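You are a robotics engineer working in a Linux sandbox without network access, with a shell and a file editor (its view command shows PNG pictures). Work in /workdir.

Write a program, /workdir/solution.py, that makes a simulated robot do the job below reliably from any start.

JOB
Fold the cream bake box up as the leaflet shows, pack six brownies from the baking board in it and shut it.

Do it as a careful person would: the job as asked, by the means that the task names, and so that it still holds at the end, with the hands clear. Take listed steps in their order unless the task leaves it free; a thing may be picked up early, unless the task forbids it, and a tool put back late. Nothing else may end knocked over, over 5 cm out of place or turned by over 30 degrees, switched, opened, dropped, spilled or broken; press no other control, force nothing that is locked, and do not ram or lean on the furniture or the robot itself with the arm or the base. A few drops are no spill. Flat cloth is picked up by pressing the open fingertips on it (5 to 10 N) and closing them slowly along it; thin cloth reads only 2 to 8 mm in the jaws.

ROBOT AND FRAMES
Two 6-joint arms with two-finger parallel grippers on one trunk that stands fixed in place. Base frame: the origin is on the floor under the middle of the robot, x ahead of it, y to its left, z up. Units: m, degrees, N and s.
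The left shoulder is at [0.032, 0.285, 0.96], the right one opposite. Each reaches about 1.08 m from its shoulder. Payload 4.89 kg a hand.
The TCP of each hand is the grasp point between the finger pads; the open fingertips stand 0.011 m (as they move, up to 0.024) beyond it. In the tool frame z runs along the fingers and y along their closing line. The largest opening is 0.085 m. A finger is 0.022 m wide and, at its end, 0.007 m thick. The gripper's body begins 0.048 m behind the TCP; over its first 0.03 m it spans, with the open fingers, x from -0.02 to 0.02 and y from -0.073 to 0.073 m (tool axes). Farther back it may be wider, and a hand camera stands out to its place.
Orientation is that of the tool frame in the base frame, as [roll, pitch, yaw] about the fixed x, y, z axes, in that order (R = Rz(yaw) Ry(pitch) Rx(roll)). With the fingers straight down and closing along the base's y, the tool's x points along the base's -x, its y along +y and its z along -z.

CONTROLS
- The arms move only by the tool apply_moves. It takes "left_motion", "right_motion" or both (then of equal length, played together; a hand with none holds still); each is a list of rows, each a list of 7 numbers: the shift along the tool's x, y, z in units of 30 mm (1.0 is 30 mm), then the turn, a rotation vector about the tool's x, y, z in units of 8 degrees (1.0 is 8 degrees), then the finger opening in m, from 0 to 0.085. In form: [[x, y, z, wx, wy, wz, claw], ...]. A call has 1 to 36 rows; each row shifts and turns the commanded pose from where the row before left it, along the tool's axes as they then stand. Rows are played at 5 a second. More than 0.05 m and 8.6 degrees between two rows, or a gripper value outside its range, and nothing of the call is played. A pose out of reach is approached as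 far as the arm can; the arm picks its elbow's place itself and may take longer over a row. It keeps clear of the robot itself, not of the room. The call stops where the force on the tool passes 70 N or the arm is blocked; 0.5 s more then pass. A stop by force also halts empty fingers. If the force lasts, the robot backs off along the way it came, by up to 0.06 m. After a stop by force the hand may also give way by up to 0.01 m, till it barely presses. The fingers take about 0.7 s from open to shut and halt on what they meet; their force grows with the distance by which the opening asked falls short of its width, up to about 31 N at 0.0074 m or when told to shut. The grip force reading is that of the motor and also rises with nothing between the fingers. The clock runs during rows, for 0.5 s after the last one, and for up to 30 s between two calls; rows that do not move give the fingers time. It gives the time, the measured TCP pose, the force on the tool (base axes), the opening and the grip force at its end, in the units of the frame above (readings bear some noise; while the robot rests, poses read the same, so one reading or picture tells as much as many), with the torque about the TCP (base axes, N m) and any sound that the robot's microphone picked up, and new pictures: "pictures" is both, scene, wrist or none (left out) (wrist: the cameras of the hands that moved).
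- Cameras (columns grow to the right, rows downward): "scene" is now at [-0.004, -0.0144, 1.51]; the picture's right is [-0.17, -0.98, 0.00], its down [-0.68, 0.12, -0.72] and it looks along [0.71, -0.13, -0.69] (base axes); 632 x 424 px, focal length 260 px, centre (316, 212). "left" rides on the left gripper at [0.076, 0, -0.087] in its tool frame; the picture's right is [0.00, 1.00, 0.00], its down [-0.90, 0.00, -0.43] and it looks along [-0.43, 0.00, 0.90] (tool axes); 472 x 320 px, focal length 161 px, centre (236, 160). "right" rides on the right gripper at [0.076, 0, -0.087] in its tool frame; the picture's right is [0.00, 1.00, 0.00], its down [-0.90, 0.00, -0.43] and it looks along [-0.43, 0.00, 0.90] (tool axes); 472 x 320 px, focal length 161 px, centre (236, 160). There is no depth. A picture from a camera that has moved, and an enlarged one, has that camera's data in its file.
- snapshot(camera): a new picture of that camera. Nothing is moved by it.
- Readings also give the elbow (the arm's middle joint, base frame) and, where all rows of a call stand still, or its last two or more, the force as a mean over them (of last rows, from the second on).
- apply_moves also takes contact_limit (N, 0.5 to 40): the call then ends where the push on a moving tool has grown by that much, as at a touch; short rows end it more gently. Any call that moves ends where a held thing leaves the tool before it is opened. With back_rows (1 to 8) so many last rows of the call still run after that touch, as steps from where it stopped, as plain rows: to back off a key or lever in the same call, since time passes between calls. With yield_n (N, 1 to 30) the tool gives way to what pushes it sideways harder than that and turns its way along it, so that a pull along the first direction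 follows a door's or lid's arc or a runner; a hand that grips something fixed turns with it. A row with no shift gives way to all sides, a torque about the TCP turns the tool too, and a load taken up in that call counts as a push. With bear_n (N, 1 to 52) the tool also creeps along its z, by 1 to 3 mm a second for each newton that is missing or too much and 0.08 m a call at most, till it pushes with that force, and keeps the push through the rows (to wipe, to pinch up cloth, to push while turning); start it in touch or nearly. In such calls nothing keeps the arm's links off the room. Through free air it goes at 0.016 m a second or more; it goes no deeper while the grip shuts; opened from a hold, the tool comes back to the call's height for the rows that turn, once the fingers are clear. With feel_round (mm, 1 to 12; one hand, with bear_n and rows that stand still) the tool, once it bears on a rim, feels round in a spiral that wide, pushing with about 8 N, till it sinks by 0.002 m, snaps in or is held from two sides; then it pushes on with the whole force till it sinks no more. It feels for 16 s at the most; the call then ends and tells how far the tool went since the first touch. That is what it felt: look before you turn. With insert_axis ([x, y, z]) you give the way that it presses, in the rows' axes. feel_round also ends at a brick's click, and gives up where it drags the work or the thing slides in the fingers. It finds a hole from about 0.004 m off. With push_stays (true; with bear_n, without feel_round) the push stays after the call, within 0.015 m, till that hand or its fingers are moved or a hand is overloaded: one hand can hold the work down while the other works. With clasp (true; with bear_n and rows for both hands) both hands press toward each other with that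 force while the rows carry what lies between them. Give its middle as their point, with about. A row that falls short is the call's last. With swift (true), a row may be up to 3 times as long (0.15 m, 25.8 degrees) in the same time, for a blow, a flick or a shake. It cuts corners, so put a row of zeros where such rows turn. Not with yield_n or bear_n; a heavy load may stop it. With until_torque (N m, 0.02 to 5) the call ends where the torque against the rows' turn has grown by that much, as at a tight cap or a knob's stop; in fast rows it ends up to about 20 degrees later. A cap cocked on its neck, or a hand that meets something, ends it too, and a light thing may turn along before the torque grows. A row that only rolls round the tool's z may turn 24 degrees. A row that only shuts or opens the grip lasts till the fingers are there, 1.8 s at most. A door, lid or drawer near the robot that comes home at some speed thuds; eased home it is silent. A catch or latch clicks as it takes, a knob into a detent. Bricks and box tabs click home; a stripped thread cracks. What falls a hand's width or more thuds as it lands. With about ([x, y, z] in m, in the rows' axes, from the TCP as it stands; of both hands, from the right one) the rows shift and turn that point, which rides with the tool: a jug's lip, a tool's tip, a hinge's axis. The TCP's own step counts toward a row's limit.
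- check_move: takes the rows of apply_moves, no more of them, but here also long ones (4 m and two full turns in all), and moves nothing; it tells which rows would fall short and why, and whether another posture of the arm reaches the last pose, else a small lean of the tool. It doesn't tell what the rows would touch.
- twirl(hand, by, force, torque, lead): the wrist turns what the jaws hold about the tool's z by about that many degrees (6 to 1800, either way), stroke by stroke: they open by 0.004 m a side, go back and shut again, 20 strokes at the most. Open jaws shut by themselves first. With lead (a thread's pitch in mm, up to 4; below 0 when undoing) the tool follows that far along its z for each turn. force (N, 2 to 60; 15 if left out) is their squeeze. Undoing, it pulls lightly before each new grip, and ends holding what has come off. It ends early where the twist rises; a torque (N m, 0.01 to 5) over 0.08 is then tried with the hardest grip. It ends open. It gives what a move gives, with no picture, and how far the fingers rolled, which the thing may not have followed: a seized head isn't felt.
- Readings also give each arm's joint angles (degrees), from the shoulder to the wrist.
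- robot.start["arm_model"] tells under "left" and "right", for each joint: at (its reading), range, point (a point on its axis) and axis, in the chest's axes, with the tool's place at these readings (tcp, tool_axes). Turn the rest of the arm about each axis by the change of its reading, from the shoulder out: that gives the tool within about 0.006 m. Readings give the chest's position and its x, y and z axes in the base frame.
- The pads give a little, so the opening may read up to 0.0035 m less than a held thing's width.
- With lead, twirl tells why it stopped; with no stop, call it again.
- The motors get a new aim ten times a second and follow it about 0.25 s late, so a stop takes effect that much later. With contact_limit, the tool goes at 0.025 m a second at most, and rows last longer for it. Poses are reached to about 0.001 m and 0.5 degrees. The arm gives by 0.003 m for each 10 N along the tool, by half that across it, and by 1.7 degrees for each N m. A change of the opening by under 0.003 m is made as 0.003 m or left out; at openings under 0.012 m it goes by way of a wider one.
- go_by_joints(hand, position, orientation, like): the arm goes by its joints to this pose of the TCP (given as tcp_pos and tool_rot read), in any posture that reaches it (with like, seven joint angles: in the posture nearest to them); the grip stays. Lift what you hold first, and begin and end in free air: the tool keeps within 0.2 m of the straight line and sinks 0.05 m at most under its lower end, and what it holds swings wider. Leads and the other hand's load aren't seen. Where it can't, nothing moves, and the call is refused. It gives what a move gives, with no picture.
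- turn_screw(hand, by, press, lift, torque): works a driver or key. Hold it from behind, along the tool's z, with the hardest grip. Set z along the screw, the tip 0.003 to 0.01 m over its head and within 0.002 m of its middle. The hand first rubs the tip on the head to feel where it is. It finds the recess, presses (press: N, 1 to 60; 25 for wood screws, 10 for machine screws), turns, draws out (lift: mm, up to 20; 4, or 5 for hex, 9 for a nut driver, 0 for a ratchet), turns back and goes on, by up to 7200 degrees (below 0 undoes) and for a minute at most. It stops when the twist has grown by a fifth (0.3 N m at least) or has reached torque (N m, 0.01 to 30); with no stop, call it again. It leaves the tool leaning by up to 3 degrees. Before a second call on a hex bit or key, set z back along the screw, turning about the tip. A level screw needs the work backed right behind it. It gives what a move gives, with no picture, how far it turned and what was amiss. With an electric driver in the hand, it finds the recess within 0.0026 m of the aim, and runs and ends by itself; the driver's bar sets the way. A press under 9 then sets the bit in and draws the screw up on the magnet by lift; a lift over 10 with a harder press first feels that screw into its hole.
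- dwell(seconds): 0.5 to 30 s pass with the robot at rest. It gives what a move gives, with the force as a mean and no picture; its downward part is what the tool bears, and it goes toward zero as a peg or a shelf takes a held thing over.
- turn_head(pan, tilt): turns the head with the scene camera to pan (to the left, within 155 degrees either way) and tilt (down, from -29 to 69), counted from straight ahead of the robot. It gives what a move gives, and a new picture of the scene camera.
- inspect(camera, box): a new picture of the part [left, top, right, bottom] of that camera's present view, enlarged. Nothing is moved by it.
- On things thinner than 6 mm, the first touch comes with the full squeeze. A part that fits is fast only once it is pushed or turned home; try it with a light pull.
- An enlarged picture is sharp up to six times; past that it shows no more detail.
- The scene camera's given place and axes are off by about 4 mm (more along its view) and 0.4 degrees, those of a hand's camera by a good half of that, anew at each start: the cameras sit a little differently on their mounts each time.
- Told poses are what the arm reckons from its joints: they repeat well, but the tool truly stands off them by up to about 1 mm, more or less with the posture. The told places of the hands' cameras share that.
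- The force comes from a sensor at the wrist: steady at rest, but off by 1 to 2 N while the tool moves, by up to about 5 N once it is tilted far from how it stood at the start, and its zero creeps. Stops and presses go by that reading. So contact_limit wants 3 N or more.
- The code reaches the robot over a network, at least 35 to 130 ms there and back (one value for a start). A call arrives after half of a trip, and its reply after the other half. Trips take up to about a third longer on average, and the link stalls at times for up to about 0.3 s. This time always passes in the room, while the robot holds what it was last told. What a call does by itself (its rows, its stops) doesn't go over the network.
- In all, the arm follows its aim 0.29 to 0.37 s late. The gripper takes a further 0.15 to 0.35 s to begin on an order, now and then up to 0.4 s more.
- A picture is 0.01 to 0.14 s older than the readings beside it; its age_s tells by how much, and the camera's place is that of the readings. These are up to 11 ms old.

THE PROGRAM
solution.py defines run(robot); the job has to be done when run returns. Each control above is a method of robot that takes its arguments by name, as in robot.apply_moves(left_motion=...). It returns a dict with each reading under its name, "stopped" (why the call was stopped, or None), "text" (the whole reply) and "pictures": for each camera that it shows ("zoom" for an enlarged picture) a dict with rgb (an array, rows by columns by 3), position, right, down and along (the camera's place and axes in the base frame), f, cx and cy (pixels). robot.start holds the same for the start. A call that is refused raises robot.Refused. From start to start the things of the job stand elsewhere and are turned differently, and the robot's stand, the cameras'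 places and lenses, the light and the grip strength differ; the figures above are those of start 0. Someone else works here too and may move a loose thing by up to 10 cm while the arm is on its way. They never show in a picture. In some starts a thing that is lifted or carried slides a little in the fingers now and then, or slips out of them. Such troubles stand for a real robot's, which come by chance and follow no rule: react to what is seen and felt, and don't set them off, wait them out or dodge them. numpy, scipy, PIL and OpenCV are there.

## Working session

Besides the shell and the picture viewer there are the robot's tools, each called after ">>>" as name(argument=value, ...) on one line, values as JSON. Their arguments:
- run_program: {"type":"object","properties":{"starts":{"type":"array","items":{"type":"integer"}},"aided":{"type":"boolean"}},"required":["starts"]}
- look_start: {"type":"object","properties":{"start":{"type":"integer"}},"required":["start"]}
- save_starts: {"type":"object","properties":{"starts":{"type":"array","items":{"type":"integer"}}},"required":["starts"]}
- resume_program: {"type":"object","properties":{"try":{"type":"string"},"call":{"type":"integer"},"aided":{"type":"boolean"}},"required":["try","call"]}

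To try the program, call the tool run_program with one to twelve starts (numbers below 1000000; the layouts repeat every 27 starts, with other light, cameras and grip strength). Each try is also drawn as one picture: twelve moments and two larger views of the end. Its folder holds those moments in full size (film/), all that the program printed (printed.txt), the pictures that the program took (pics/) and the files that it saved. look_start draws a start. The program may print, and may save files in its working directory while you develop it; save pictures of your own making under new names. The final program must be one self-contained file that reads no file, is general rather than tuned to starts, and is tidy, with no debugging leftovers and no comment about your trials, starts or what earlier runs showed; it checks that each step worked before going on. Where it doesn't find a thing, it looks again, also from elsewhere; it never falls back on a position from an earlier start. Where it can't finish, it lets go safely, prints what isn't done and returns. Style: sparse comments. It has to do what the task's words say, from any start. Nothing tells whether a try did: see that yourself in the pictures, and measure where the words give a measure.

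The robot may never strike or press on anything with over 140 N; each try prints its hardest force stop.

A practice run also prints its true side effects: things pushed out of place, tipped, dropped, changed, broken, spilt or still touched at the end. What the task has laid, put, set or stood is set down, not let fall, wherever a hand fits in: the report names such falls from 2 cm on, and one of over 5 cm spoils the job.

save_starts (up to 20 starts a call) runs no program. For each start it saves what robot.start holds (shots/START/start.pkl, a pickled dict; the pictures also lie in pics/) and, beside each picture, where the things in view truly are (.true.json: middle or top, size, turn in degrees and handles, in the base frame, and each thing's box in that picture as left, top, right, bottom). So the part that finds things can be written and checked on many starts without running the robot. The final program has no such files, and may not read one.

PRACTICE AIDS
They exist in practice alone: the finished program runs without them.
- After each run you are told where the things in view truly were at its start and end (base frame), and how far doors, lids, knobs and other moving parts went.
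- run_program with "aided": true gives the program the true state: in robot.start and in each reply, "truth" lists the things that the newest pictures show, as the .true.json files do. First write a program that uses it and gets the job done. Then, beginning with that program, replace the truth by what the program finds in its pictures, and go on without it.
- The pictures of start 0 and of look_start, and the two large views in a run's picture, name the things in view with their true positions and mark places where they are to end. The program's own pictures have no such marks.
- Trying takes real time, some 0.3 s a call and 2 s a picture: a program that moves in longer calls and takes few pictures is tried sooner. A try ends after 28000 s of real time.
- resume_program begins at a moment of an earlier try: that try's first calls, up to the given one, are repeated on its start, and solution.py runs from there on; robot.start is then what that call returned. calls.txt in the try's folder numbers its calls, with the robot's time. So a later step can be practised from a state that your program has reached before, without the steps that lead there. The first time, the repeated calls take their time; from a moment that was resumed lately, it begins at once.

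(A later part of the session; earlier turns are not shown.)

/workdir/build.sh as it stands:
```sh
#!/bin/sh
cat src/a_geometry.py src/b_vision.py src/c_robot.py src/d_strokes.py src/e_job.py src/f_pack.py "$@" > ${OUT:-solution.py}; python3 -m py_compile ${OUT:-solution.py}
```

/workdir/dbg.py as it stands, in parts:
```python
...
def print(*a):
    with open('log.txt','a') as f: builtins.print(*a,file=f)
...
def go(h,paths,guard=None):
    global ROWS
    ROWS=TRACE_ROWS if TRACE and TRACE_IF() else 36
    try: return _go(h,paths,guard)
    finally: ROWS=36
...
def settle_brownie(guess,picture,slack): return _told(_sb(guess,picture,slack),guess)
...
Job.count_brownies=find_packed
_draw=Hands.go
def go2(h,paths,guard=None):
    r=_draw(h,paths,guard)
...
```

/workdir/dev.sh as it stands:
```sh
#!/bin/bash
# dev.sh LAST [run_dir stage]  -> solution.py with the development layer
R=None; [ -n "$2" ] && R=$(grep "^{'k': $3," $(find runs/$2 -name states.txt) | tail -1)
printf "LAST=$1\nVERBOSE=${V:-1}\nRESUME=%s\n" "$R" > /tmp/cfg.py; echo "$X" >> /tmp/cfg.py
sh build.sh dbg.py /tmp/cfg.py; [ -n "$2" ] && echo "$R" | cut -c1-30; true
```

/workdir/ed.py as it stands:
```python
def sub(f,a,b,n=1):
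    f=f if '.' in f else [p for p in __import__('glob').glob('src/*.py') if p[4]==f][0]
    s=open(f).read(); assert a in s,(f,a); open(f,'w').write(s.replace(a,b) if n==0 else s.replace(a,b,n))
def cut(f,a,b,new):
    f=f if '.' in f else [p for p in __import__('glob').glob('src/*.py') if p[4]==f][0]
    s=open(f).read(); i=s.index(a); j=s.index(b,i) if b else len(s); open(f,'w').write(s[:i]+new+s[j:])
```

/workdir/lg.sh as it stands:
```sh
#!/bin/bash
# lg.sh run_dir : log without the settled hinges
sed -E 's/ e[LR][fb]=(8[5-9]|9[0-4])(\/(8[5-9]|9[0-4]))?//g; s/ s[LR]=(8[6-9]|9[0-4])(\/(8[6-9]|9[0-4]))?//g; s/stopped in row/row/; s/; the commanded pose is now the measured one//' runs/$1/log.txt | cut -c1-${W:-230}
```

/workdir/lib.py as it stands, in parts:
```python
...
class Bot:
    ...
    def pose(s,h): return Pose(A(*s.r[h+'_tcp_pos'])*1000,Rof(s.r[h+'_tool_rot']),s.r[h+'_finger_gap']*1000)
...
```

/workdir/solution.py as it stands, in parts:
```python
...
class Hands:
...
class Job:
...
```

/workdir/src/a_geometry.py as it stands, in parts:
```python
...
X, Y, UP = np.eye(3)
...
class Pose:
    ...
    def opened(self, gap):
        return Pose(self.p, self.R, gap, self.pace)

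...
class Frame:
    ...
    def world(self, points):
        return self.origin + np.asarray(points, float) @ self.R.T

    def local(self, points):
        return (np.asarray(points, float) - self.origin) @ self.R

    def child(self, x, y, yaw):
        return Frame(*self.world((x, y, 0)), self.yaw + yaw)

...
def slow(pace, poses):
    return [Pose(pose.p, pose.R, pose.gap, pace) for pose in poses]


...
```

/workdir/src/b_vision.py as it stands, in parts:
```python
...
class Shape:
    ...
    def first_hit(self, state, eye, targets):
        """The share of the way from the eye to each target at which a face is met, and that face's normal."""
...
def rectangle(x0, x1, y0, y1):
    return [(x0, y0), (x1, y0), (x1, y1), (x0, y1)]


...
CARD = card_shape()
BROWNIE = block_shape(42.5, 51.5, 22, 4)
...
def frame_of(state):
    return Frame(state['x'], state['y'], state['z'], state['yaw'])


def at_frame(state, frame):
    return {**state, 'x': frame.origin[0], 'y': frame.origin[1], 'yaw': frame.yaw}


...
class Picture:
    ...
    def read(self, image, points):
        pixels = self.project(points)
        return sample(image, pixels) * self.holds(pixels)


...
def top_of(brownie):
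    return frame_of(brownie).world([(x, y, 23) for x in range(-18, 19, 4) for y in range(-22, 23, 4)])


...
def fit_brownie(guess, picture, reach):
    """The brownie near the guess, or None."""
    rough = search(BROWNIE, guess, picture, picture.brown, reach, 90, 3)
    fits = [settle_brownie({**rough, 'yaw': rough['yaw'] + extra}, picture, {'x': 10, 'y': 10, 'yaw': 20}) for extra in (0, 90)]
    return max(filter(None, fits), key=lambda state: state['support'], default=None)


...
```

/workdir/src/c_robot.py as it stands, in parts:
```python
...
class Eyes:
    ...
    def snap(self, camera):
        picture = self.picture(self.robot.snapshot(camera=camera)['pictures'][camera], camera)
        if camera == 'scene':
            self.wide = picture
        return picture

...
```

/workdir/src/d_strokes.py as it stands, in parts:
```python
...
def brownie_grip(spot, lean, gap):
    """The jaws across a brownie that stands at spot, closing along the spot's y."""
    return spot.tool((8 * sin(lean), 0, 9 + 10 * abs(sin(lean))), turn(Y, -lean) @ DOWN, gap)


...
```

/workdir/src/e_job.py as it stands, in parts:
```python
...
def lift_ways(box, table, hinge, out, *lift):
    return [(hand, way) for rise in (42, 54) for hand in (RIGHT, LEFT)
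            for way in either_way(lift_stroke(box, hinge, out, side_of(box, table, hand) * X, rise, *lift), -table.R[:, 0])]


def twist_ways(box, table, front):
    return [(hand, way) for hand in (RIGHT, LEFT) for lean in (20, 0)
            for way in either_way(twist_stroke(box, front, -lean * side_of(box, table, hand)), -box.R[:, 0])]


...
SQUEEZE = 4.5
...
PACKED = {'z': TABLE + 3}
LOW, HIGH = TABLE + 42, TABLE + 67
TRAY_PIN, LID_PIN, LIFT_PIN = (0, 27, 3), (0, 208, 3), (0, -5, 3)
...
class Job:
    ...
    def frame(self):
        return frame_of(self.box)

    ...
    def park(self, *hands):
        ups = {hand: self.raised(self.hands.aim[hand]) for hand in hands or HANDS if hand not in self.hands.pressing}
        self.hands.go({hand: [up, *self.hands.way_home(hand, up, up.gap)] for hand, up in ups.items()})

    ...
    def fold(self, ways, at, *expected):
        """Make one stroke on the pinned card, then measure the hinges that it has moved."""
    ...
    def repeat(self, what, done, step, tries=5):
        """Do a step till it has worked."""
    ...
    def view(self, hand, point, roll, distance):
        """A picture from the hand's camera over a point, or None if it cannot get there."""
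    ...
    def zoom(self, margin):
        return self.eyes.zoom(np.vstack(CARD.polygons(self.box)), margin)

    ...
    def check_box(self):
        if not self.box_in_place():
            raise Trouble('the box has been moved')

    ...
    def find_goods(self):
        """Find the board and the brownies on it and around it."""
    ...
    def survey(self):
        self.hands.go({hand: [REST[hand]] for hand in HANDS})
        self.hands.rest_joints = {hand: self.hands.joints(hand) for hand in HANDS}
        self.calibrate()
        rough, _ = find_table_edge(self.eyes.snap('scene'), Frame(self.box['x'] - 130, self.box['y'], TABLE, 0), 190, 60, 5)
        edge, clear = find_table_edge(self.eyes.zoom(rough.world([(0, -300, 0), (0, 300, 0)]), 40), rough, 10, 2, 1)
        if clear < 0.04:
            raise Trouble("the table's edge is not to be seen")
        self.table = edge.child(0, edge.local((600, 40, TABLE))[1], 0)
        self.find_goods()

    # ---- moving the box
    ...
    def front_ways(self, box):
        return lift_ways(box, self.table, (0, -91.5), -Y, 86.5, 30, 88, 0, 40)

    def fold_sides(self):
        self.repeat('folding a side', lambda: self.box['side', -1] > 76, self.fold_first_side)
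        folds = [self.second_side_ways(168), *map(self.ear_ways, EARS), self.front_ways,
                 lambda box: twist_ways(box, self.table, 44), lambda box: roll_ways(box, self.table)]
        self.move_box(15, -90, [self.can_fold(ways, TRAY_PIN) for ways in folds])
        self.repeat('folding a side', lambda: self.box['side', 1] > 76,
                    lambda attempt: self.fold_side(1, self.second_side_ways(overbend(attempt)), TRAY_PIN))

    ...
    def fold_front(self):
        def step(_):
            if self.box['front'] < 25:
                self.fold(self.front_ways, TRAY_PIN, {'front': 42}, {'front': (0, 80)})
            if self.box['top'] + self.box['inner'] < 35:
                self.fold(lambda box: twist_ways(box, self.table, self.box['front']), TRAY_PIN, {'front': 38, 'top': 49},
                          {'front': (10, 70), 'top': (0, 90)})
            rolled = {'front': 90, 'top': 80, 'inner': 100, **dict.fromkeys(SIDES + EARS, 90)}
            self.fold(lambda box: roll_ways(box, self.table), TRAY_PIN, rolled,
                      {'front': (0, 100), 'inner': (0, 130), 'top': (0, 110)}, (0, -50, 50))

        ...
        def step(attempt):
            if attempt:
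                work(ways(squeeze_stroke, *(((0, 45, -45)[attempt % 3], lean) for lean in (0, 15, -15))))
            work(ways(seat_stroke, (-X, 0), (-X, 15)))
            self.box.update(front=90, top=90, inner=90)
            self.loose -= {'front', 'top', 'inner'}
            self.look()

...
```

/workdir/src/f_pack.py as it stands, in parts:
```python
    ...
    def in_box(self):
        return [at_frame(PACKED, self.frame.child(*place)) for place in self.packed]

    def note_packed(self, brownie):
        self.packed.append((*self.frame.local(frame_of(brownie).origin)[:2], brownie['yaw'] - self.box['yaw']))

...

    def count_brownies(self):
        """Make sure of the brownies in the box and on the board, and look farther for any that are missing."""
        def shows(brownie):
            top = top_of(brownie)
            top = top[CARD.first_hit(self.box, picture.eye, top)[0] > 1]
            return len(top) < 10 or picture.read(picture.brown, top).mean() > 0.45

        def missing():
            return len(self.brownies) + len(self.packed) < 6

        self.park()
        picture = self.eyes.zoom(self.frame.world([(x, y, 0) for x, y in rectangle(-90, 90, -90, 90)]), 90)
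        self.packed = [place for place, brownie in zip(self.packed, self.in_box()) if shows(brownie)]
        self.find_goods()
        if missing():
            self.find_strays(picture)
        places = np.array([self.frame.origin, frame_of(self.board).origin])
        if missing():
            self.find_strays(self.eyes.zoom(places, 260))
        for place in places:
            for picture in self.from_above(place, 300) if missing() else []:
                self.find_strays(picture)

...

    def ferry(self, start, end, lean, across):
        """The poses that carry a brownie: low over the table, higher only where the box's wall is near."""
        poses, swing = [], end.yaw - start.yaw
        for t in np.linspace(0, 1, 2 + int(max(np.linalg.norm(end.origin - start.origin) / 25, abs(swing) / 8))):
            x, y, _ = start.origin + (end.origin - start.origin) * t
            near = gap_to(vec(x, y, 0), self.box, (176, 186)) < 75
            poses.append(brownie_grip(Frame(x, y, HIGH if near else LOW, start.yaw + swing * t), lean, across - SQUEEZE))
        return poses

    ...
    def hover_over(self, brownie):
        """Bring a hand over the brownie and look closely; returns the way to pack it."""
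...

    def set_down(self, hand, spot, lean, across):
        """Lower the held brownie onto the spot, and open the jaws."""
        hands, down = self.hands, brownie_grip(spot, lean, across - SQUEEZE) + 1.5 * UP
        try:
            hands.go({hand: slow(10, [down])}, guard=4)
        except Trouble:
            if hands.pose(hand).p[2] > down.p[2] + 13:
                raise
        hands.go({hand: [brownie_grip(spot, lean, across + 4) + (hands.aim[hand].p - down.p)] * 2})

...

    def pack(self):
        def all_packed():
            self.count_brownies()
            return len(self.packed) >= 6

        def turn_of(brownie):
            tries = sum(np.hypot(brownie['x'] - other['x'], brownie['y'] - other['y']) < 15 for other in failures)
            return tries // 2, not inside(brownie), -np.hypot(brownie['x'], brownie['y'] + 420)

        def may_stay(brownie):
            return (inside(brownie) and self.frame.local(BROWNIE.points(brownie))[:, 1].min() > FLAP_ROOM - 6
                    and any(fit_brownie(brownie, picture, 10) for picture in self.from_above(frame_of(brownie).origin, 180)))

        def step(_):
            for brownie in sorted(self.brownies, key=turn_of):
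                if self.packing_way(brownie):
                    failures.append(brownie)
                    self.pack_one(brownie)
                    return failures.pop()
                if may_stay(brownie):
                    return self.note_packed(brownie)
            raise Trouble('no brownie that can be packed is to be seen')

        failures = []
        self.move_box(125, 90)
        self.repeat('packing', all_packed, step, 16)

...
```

```bash
cd /workdir; for s in 42 41 52; do echo "== $s"; W=170 bash lg.sh 045_start$s | sed -n '/== 7 /,/== 8 /p' | grep -v 'here\|force' | head -48; done; ls runs/045_start*/fb_*
```

```text
== 42
== 7 pack #254 t=520 real=803
   #255 ! row 2 (left hand): left
  #269 t=549 look  sup=0.91 back=23 lid=-2 flap=96 wL=43 wR=40
  #274 t=552 out=6 in  true 
  #279 hover_over d=(1.2,0.3,0) sup=0.81 err=(1.3,0.1,z0,-0)
  #284 pack_one d=(1.5,2.2,-0) sup=0.73 err=(3.5,-0.0,z-3,-1)
  #288 straighten d=(0.3,1.5,0) sup=0.74 err=(2.3,0.2,z0,-0)
  #294 t=585 out=5 in (28,-43)-90 true (29,-41)
  #299 hover_over d=(0.9,0.4,-1) sup=0.78 err=(1.5,0.3,z0,0)
  #304 pack_one d=(2.3,0.7,0) sup=0.53 err=(3.8,-1.6,z-2,0)
  #308 straighten d=(-0.1,2.3,-0) sup=0.68 err=(1.3,0.1,z0,0)
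  #314 t=617 out=4 in (28,-43)-90 (-28,-43)-90 true (33,-42) (-26,-41)
  #319 hover_over d=(-0.0,2.2,5) sup=0.59 err=(17.2,-72.5,z0,2)
  #324 pack_one d=(2.5,-0.2,-0) sup=0.64 err=(-0.9,-2.5,z0,0)
  #328 straighten d=(5.1,2.0,-0) sup=0.88 err=(1.6,-0.3,z0,0)
  #335 t=651 out=3 in (28,-43)-90 (-28,-43)-90 (32,10)0 true (33,-42) (-26,-41) (35,11)
  #340 hover_over d=(2.1,5.6,89) sup=0.50 err=(2.7,6.5,z0,90)
packing: the place is out of reach; trying again
  #345 t=668 look  sup=0.92 back=22 lid=-2 flap=96 wL=43 wR=40
  #350 t=670 out=3 in (28,-43)-90 (-28,-43)-90 (32,10)0 true (33,-41) (-26,-41) (35,12)
  #355 hover_over d=(2.1,5.9,89) sup=0.48 err=(2.8,6.6,z0,90)
packing: the place is out of reach; trying again
  #360 t=685 look  sup=0.92 back=22 lid=-2 flap=96 wL=42 wR=40
  #365 t=688 out=3 in (28,-43)-90 (-28,-43)-90 (32,10)0 true (33,-41) (-26,-41) (35,12)
  #370 hover_over d=(-0.5,3.0,5) sup=0.76 err=(-1.6,3.4,z0,-0)
  #375 pack_one d=(-1.4,1.9,-0) sup=0.61 err=(-5.9,0.8,z3,-0)
  #385 t=721 look  sup=0.95 back=22 lid=-2 flap=96 wL=42 wR=40
  #390 t=725 out=3 in (28,-43)-90 (-28,-43)-90 (32,10)0 true (33,-41) (-26,-42) (34,12)
  #395 hover_over d=(1.2,0.4,1) sup=0.61 err=(-0.9,1.5,z0,-0)
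  #400 pack_one d=(-0.4,2.0,-0) sup=0.53 err=(0.4,3.0,z-1,-1)
  #404 straighten d=(1.3,-0.7,0) sup=0.89 err=(2.0,0.3,z0,-0)
  #410 t=753 out=2 in (28,-43)-90 (-28,-43)-90 (32,10)0 (-32,11)0 true (33,-41) (-26,-42) (34,12) (-34,11)
  #415 hover_over d=(1.6,0.0,1) sup=0.59 err=(-0.8,0.5,z0,0)
  #420 pack_one None err=(-48.8,-1.6,z64,-0)
packing: the brownie is not in the fingers; trying again
  #424 t=777 look  sup=0.93 back=22 lid=-2 flap=96 wL=43 wR=40
  #429 t=779 out=2 in (28,-43)-90 (-28,-43)-90 (32,10)0 (-32,11)0 true (33,-41) (-26,-42) (34,12) (-34,11)
  #434 hover_over d=(1.9,-0.1,0) sup=0.65 err=(-1.4,1.0,z0,-1)
   #438 ! row 2 (right hand): left
  #440 pack_one None err=(-48.8,-1.5,z64,-0)
packing: the brownie is not in the fingers; trying again
  #444 t=804 look  sup=0.94 back=22 lid=-2 flap=96 wL=43 wR=40
  #449 t=807 out=2 in (28,-43)-90 (-28,-43)-90 (32,10)0 (-32,11)0 true (33,-41) (-26,-42) (35,12) (-33,11)
  #454 hover_over d=(1.1,-0.2,-0) sup=0.61 err=(-1.1,0.8,z0,-1)
  #459 pack_one d=(1.9,0.6,-0) sup=0.66 err=(3.0,0.8,z-3,1)
  #463 straighten d=(5.0,-0.5,0) sup=0.36 err=(5.2,-0.3,z0,1)
  #470 t=840 out=1 in (28,-43)-90 (-28,-43)-90 (32,10)0 (-32,11)0 (32,61)0 true (33,-41) (-26,-42) (32,66) (-33,11)
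  #475 hover_over d=(2.0,-4.2,0) sup=0.43 err=(0.6,-3.6,z0,-1)
== 41
== 7 pack #281 t=571 real=857
   #282 ! row 2 (right hand): left
  #296 t=602 look e=(-1.3,-0.5,0.2) sup=0.92 back=22/22 lid=-1/-1 flap=90/89 wL=41/41 wR=43/42
  #301 t=604 out=6 in  true 
  #306 hover_over d=(-1.8,2.2,1) sup=0.80 err=(0.6,0.2,z0,1)
   #310 ! row 3 (left hand): left
  #312 pack_one None err=(1.2,-0.4,z6,1)
packing: the brownie is not in the fingers; trying again
  #316 t=628 look e=(-0.9,-0.6,0.2) sup=0.92 back=22/22 lid=-0/-1 flap=90/89 wL=41/41 wR=43/42
  #321 t=630 out=6 in  true 
   #324 ! heard: thud
  #326 hover_over d=(-2.0,0.9,-0) sup=0.93 err=(76.6,-5.4,z0,2)
   #329 ! row 2 (left hand): left
  #332 pack_one d=(3.1,-2.5,0) sup=0.68 err=(2.7,-0.6,z-3,-0)
  #336 straighten d=(-0.0,-3.3,-0) sup=0.90 err=(-0.4,-1.5,z0,-0)
  #342 t=660 out=5 in (32,-47)0 true (31,-49)
  #347 hover_over d=(-2.2,2.4,0) sup=0.65 err=(-0.1,0.5,z0,1)
   #350 ! row 2 (right hand): left
  #353 pack_one d=(4.5,-1.1,0) sup=0.66 err=(4.6,-0.7,z-2,-0)
  #357 straighten d=(1.5,-1.2,0) sup=0.89 err=(2.6,-0.8,z0,-0)
  #363 t=689 out=4 in (32,-47)0 (-32,-48)0 true (34,-49) (-34,-47)
  #368 hover_over d=(-2.9,1.4,1) sup=0.93 err=(0.3,0.4,z0,0)
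   #371 ! row 2 (left hand): left
  #374 pack_one d=(-0.1,-4.5,0) sup=0.76 err=(-0.2,-3.7,z-2,-0)
  #378 straighten d=(0.6,-3.1,-0) sup=0.92 err=(-0.6,-1.3,z0,-0)
  #385 t=719 out=3 in (32,-47)0 (-32,-48)0 (32,3)0 true (32,0) (-34,-47)
  #390 hover_over d=(-1.0,1.7,2) sup=0.87 err=(1.8,0.5,z0,2)
   #393 ! row 2 (right hand): left
  #396 pack_one d=(4.0,-0.5,0) sup=0.88 err=(5.4,-0.2,z-2,-0)
  #400 straighten d=(2.2,-0.8,0) sup=0.62 err=(2.6,-0.5,z0,0)
  #407 t=752 out=2 in (32,-47)0 (-32,-48)0 (32,3)0 (-32,2)0 true (-33,3) (-34,-47)
  #412 hover_over d=(-2.9,1.5,-0) sup=0.87 err=(0.7,-0.3,z0,-1)
   #416 ! row 3 (left hand): left
  #418 pack_one d=(-5.9,-0.6,0) sup=0.49 err=(-4.8,-0.8,z6,-0)
  #422 straighten d=(2.1,-5.6,0) sup=0.46 err=(4.2,-5.8,z0,-0)
  #429 t=784 out=1 in (32,-47)0 (-32,-48)0 (32,3)0 (-32,2)0 (33,52)0 true (32,53) (-34,-47)
  #434 hover_over None err=(-199.2,-388.0,z-3,-75)
  #438 t=799 look e=(-0.6,-1.1,0.2) sup=0.90 back=21/22 lid=0/-1 flap=90/89 wL=41/41 wR=43/42
  #443 t=802 out=1 in (32,-47)0 (-32,-48)0 (32,3)0 (-32,2)0 (33,52)0 true (32,54) (-34,-47)
  #448 hover_over None err=(-154.4,-451.7,z-3,89)
  #452 t=813 look e=(-1.2,-1.1,0.1) sup=0.89 back=21/22 lid=0/-1 flap=90/89 wL=41/41 wR=43/42
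  #468 t=838 out=1 in (32,-47)0 (-32,-48)0 (32,3)0 (-32,2)0 (33,52)0 true (32,54) (-33,-47)
packing: no brownie that can be packed is to be seen; trying again
  #471 t=841 look e=(-0.8,-0.9,0.2) sup=0.90 back=21/22 lid=0/-1 flap=90/89 wL=41/41 wR=44/42
  #476 t=843 out=1 in (32,-47)0 (-32,-48)0 (32,3)0 (-32,2)0 (33,52)0 true (32,54) (-34,-47)
  #481 hover_over None err=(-198.0,-388.7,z-3,-75)
  #485 t=859 look e=(-1.2,-1.0,0.1) sup=0.90 back=21/22 lid=-0/-1 flap=90/89 wL=41/41 wR=43/42
  #491 t=862 out=1 in (32,-47)0 (-32,-48)0 (32,3)0 (-32,2)0 (33,52)0 true (32,54) (-33,-47)
== 52
== 7 pack #252 t=530 real=806
   #253 ! row 2 (left hand): left
  #267 t=560 look  sup=0.93 back=22 lid=-2 flap=91 wL=40 wR=38
  #272 t=564 out=6 in  true 
  #277 hover_over d=(2.4,-2.7,0) sup=0.78 err=(4.1,-0.0,z0,1)
  #282 pack_one d=(1.4,2.3,-0) sup=0.79 err=(6.0,3.5,z-5,0)
  #286 straighten d=(-1.5,1.7,0) sup=0.59 err=(2.1,2.0,z0,0)
  #292 t=596 out=5 in (33,-48)0 true (32,-44)
  #297 hover_over d=(-16.8,-17.1,-9) sup=0.33 err=(14.6,-6.8,z0,-9)
  #302 hover_over d=(-15.4,9.8,9) sup=0.69 err=(-0.9,3.0,z0,0)
  #306 t=619 look  sup=0.95 back=22 lid=-2 flap=90 wL=40 wR=38
  #311 t=622 out=5 in (33,-48)0 true (32,-43)
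  #316 hover_over d=(0.8,-2.5,-0) sup=0.78 err=(3.4,0.3,z0,-0)
  #321 pack_one d=(1.4,2.1,0) sup=0.86 err=(4.7,3.4,z-5,0)
  #325 straighten d=(-1.8,1.6,0) sup=0.69 err=(2.5,1.9,z0,0)
  #331 t=650 out=4 in (33,-48)0 (-33,-48)0 true (34,-43) (-33,-43)
  #336 hover_over d=(-2.5,-1.0,1) sup=0.76 err=(-3.4,-67.0,z0,-2)
  #341 pack_one d=(1.8,-1.0,0) sup=0.73 err=(4.3,-1.4,z-4,-1)
  #345 straighten d=(-0.9,1.7,0) sup=0.89 err=(2.7,2.3,z0,-0)
  #351 t=682 out=3 in (33,-48)0 (-33,-48)0 (28,6)-90 true (34,-43) (-33,-43) (27,10)
  #356 hover_over d=(3.9,-3.1,-0) sup=0.67 err=(4.3,0.9,z0,0)
   #360 ! row 2 (right hand): left
  #362 pack_one d=(1.6,3.5,-0) sup=0.89 err=(4.9,2.6,z-5,0)
  #366 straighten d=(-0.3,2.9,0) sup=0.82 err=(3.0,2.0,z0,0)
  #372 t=713 out=2 in (33,-48)0 (-33,-48)0 (28,6)-90 (-32,2)0 true (34,-43) (-33,-43) (31,10) (-32,6)
  #377 hover_over d=(2.3,-2.7,-1) sup=0.81 err=(3.4,0.3,z0,0)
  #382 pack_one d=(1.4,3.0,-0) sup=0.94 err=(5.7,2.9,z-5,0)
  #386 straighten d=(1.4,2.5,0) sup=0.49 err=(5.6,2.4,z0,1)
  #392 t=742 out=1 in (33,-48)0 (-33,-48)0 (28,6)-90 (-32,2)0 (-33,52)0 true (34,-43) (-33,-43) (31,10) (-32,57)
  #397 hover_over d=(1.4,-3.4,0) sup=0.81 err=(2.5,0.5,z0,0)
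   #400 ! row 2 (right hand): left
  #403 pack_one d=(0.3,-0.8,-0) sup=0.91 err=(2.3,-1.9,z-3,0)
  #407 straighten d=(1.8,2.0,-0) sup=0.57 err=(3.8,0.8,z0,0)
  #413 t=773 out=0 in (33,-48)0 (-33,-48)0 (28,6)-90 (-32,2)0 (-33,52)0 (32,60)0 true (34,-43) (-33,-43) (34,63) (-34,57)
== 8 shut #413 t=773 real=1119
runs/045_start32/fb_303.png
runs/045_start32/fb_343.png
runs/045_start41/fb_312.png
runs/045_start41/fb_434.png
runs/045_start41/fb_448.png
runs/045_start41/fb_481.png
runs/045_start41/fb_496.png
runs/045_start41/fb_511.png
runs/045_start41/fb_525.png
runs/045_start41/fb_540.png
runs/045_start41/fb_554.png
runs/045_start41/fb_568.png
runs/045_start42/fb_420.png
runs/045_start42/fb_440.png
runs/045_start47/fb_326.png
runs/045_start47/fb_347.png
runs/045_start47/fb_430.png
```

```bash
cd /workdir; cp -r src src_045; cat > /tmp/e.py <<'EOF'
import sys; sys.path.insert(0,'/workdir')
from ed import *
sub('e',"return lift_ways(box, self.table, (0, -91.5), -Y, 86.5, 30, 88, 0, 40)","return lift_ways(box, self.table, (0, -91.5), -Y, 91.5, 30, 88, 0, 40)")
sub('e',"lambda box: twist_ways(box, self.table, 44), lambda","lambda box: twist_ways(box, self.table, 36), lambda")
cut('e',"        def step(_):\n            if self.box['front'] < 25:","            rolled = {","""        def step(_):
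            creased = self.box['top'] + self.box['inner'] > 35
            self.repeat('lifting the front wall', lambda: self.box['front'] > (25 if creased else 31),
                        lambda _: self.fold(self.front_ways, TRAY_PIN, {'front': 40}, {'front': (0, 80)}), 3)
            if not creased:
                self.fold(lambda box: twist_ways(box, self.table, self.box['front']), TRAY_PIN, {'front': 38, 'top': 49},
                          {'front': (10, 70), 'top': (0, 90)})
""")
sub('b',"""    fits = [settle_brownie({**rough, 'yaw': rough['yaw'] + extra}, picture, {'x': 10, 'y': 10, 'yaw': 20}) for extra in (0, 90)]
""","""    starts = guess, rough, {**rough, 'yaw': rough['yaw'] + 90}
    fits = [settle_brownie(start, picture, {'x': 10, 'y': 10, 'yaw': 20}) for start in starts]
""")
cut('f',"    def count_brownies(self):","        self.find_goods()\n",'''    def shows(self, picture, brownie):
        """Whether the picture bears out a brownie in the box, as far as its top is in clear view."""
        top = top_of(brownie)
        clear = (CARD.first_hit(self.box, picture.eye, top)[0] > 1) & (picture.read(1 - picture.grey, top) > 0.5)
        for other in self.in_box():
            clear &= np.isinf(BROWNIE.first_hit(other, picture.eye, top)[0]) | (other == brownie)
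        return clear.sum() < 10 or picture.read(picture.brown, top[clear]).mean() > 0.45

    def count_brownies(self):
        """Make sure of the brownies in the box and on the board, and look farther for any that are missing."""
        def missing():
            return len(self.brownies) + len(self.packed) < 6

        self.park()
        picture = self.eyes.zoom(self.frame.world([(x, y, 0) for x, y in rectangle(-90, 90, -90, 90)]), 90)
        self.packed = [place for place, brownie in zip(self.packed, self.in_box()) if self.shows(picture, brownie)]
''')
sub('f',"def ferry(self, start, end, lean, across):","def ferry(self, start, end, lean, across, low=LOW):")
sub('f',"HIGH if near else LOW,","HIGH if near else low,")
cut('f',"    def set_down(self","    def pack(self):",'''    def lower(self, hand, spot, lean, across):
        """Lower the held brownie till it stands on the spot."""
        down = brownie_grip(spot, lean, across - SQUEEZE) + 1.5 * UP
        try:
            self.hands.go({hand: slow(10, [down])}, guard=4)
        except Trouble:
            if self.hands.pose(hand).p[2] > down.p[2] + 13:
                raise

    def release(self, hand, across):
        self.hands.go({hand: [self.hands.aim[hand].opened(across + 4)] * 2})

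    def draw_out(self, hand):
        self.hands.go({hand: slow(15, [self.hands.aim[hand] + 62 * UP])})

    def put_back(self, hand, start, end, lean, across):
        """Take a brownie that is on its way to the box back to where it stood."""
        path = self.ferry(start, end, lean, across, HIGH)
        here = np.argmin([np.linalg.norm(pose.p[:2] - self.hands.aim[hand].p[:2]) for pose in path])
        with contextlib.suppress(Trouble):
            self.hands.go({hand: slow(30, path[here::-1])})
            self.lower(hand, start, lean, across)
        self.release(hand, across)
        self.draw_out(hand)

    def straighten(self, hand, slot, across):
        """Look at the brownie between the open jaws; if it has slid in them, shift it to its slot."""
        brownie, picture = at_frame(PACKED, slot.child(0, 0, 90 * (across < 50))), self.eyes.snap(hand)
        if not self.shows(picture, brownie):
            return
        seen = settle_brownie(brownie, picture, {'x': 6, 'y': 6, 'yaw': 2})
        off = slot.local(frame_of(seen).origin)[0] if seen and seen['support'] > 0.55 else 0
        if abs(off) > 4:
            loose = self.hands.aim[hand]
            tight, shift = loose.opened(across - SQUEEZE), -off * slot.R[:, 0]
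            self.hands.go({hand: [tight, tight, *slow(3, [tight + shift]), loose + shift, loose + shift]})
        self.note_packed(brownie)

    def pack_one(self, brownie):
        hands = self.hands
        hand, start, end, lean, across = way = self.hover_over(brownie)
        take, path = brownie_grip(start, lean, across + 14), self.ferry(start, end, lean, across)
        hands.go({hand: [take + 28 * UP]})
        hands.go({hand: [take]}, guard=4)
        try:
            hands.go({hand: [brownie_grip(start, lean, across - SQUEEZE)] * 2})
            hands.go({hand: [*slow(12, path[:1]), *slow(30, path[1:])]})
            self.check_box()
            self.lower(hand, end, lean, across)
        except Trouble:
            self.put_back(*way)
            raise
        self.release(hand, across)
        self.straighten(hand, end, across)
        self.draw_out(hand)

''')
EOF
python3 /tmp/e.py; cat ed.py; sed -n '/def fold_front/,/def seat_front/p' src/e_job.py; python3 - <<'EOF'
import numpy as np
fr=lambda g: np.sqrt(57.5**2-(g/2-5.5)**2)-33
print([ (g,round(fr(g),1)) for g in (38.5,43,47,47.5,52,56,57,66)])
EOF
```

```text
def sub(f,a,b,n=1):
    f=f if '.' in f else [p for p in __import__('glob').glob('src/*.py') if p[4]==f][0]
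    s=open(f).read(); assert a in s,(f,a); open(f,'w').write(s.replace(a,b) if n==0 else s.replace(a,b,n))
def cut(f,a,b,new):
    f=f if '.' in f else [p for p in __import__('glob').glob('src/*.py') if p[4]==f][0]
    s=open(f).read(); i=s.index(a); j=s.index(b,i) if b else len(s); open(f,'w').write(s[:i]+new+s[j:])
    def fold_front(self):
        def step(_):
            creased = self.box['top'] + self.box['inner'] > 35
            self.repeat('lifting the front wall', lambda: self.box['front'] > (25 if creased else 31),
                        lambda _: self.fold(self.front_ways, TRAY_PIN, {'front': 40}, {'front': (0, 80)}), 3)
            if not creased:
                self.fold(lambda box: twist_ways(box, self.table, self.box['front']), TRAY_PIN, {'front': 38, 'top': 49},
                          {'front': (10, 70), 'top': (0, 90)})
            rolled = {'front': 90, 'top': 80, 'inner': 100, **dict.fromkeys(SIDES + EARS, 90)}
            self.fold(lambda box: roll_ways(box, self.table), TRAY_PIN, rolled,
                      {'front': (0, 100), 'inner': (0, 130), 'top': (0, 110)}, (0, -50, 50))

        self.repeat('rolling the front wall', lambda: self.box['front'] > 80, step, 6)

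    def seat_front(self):
[(38.5, np.float64(22.8)), (43, np.float64(22.2)), (47, np.float64(21.6)), (47.5, np.float64(21.5)), (52, np.float64(20.7)), (56, np.float64(19.9)), (57, np.float64(19.7)), (66, np.float64(17.5))]
```

```bash
cd /workdir; cat > /tmp/e.py <<'EOF'
import sys; sys.path.insert(0,'/workdir')
from ed import *
sub('dbg.py',"_draw=Hands.go\n","""_sh=Job.shows
def shows(j,picture,b):
    top=top_of(b); clear=(CARD.first_hit(j.box,picture.eye,top)[0]>1)&(picture.read(1-picture.grey,top)>.5)
    for o in j.in_box(): clear&=np.isinf(BROWNIE.first_hit(o,picture.eye,top)[0])|(o==b)
    v=picture.read(picture.brown,top[clear]).mean() if clear.any() else -1; r=_sh(j,picture,b)
    with open('shows.txt','a') as f: builtins.print(picture.camera,j.robot.n,clear.sum(),round(float(v),2),file=f)
    if not r or v<.6: print(f'  #{j.robot.n} shows {picture.camera} n={clear.sum()} v={v:.2f}'); cv2.imwrite(f'fb_{JOB.robot.n:03d}.png',JOB.robot.last['rgb'][:,:,::-1])
    return r
Job.shows=shows
_draw=Hands.go
""")
EOF
python3 /tmp/e.py; export OMP_NUM_THREADS=1; timeout 500 python3 dry.py 0 12 14 26 2>&1 | tail -12 | cut -c1-250; bash dev.sh 9; python3 -c "import ast;ast.parse(open('solution.py').read())"; cat ex.sh
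```

```text
         ~~~~~~~~~~~~~~~^^
  File "<string>", line 1646, in pack
  File "<string>", line 1119, in repeat
  File "<string>", line 1638, in step
  File "/workdir/dry.py", line 68, in pack_one
    n=len(s.used); super().pack_one(b); e=s.frame.local(w[2].origin); s.used[n:]=[f'{w[0][0]}{w[3]:.0f}'+'*'*(w[4]<50)+f'({e[0]:.0f},{e[1]:.0f})']
                   ~~~~~~~~~~~~~~~~^^^
  File "<string>", line 1618, in pack_one
  File "<string>", line 1593, in straighten
  File "<string>", line 1484, in shows
AttributeError: 'int' object has no attribute 'eye'
14 |l r l @200 l l r|r l l l r r|r2 r l1 l1 r1 v1|@180 l r|@160 l r l l r r l|r l2|@160 l l FAIL pack: AttributeError("'int' object has no attribute 'eye'") t=483 looks=54 cpu=4 sides:leaflet-33 e_lid:leaflet-49
#!/bin/bash
# ex.sh RUN : the exceptions in the logs of a run
for d in $(ls -d runs/$1_start* | sort -t t -k3 -n); do echo "--- ${d#runs/}: $(tail -1 $d/log.txt)"; grep -E "trying again|STOP|Error|check |! " $d/log.txt | grep -vE "hand\): left$|heard: [a-z ,]*click[a-z ,]*$" | cut -c1-${W:-150} | head -${N:-8}; done
```

```bash
cd /workdir; sed -n 60,100p dry.py
```

```text
        if s.close: s.used.append('v%d'%len(s.from_above(s.frame.world(s.close),220)))
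        s.close=None
    def box_in_place(s): s.looks+=1; return True
    def find_goods(s): s.park(); s.looks+=2
    def count_brownies(s): s.find_goods()
    def pack_one(s,b):
        w=s.packing_way(b)
        if not w: raise RuntimeError(f"no way for {b['x']:.0f},{b['y']:.0f},{b['yaw']:.0f} packed {len(s.packed)}")
        n=len(s.used); super().pack_one(b); e=s.frame.local(w[2].origin); s.used[n:]=[f'{w[0][0]}{w[3]:.0f}'+'*'*(w[4]<50)+f'({e[0]:.0f},{e[1]:.0f})']
        s.brownies.remove(b); pass
    def survey(s):
        l=s.layout; s.looks=0
        s.hands.go({h:[REST[h]] for h in HANDS}); s.hands.rest_joints={h:s.hands.joints(h) for h in HANDS}
        s.box.update(l['box']); s.board=l['board']; s.brownies=[dict(b) for b in l['brownies']]; E=Frame(*l['edge']); s.table=E.child(0,E.local((600,40,TABLE))[1],0)
        s.eyes.snap=lambda h:1
    def reach(s,ways):
        n=[0]
        def count():
            for w in ways: n[0]+=1; yield w
        h,st=super().reach(count()); s.used.append(h[0]+(str(n[0]-1) if n[0]>1 else '')); return h,st
    def station(s,*a):
        f=super().station(*a); s.used.append('@%.0f'%s.table.local(f.origin)[1]); return f
def fit_brownie(b,*a): return b
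settle_brownie=fit_brownie
def one(k,du=0):
    r=Fake(k); j=r.job=Dry(r); j.layout=l=L[k]; l['edge']=(l['edge'][0] if k==14 else (616 if l['edge'][0]<635 else 666)+du,*l['edge'][1:3],round(l['edge'][3]/45)*45); t0=time.time(); out=[]
    for name in 'survey fold_sides fold_ears fold_front seat_front fold_lid_flaps raise_lid pack shut'.split():
        r.stage=name; j.used=[]
        try: getattr(j,name)()
        except Exception as e:
            out.append(' '.join(j.used)+f' FAIL {name}: {e!r}')
            if not isinstance(e,(Trouble,RuntimeError)): traceback.print_exc()
            break
        out.append(' '.join(j.used))
    print(k,'|'.join(out),f't={r.t:.0f} looks={j.looks} cpu={time.time()-t0:.0f}',' '.join(f'{a[-5:]}:{b}{v:.0f}' for (a,b),v in r.notes.items() if v<(-15 if b in('arms','leaflet') else 8)),flush=True)
if __name__=='__main__':
    from multiprocessing import Pool
    Pool(2).map(one,[int(a) for a in sys.argv[1:]] or range(27),1)
```

```bash
cd /workdir; sed -i 's/^    def count_brownies(s): s.find_goods()/&\n    def shows(s,*a): return True/; s/^settle_brownie=fit_brownie/def settle_brownie(b,*a): return {**b,"support":1}/' dry.py; export OMP_NUM_THREADS=1; timeout 550 python3 dry.py 2>&1 | grep -c . ; timeout 200 python3 dry.py 0 14 2>&1 | cut -c1-250; bash dev.sh 9
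```

```text
27
0 |l r l @0 l l r|r l l l r r|r r r r v1|@0 l r1|@0 l2 l r r r l|l r|@0 l2 r12(33,-47) r12(-32,-48) r12(32,3) r12(-32,2) r12(32,53) r12(-32,52)|l r l r r l r2 v1 t=682 looks=74 cpu=4 
14 |l r l @200 l l r|r l l l r r|r2 r l1 l1 r1 v1|@180 l r|@160 l r l l r r l|r l2|@160 l l12(33,-48) r12(-33,-47) l12(32,3) r12(-32,2) l12(32,52) r12(-33,53)|r l3 l r l r r1 v1 t=714 looks=78 cpu=6 sides:leaflet-33 e_lid:leaflet-49 shut:leaflet-34
```

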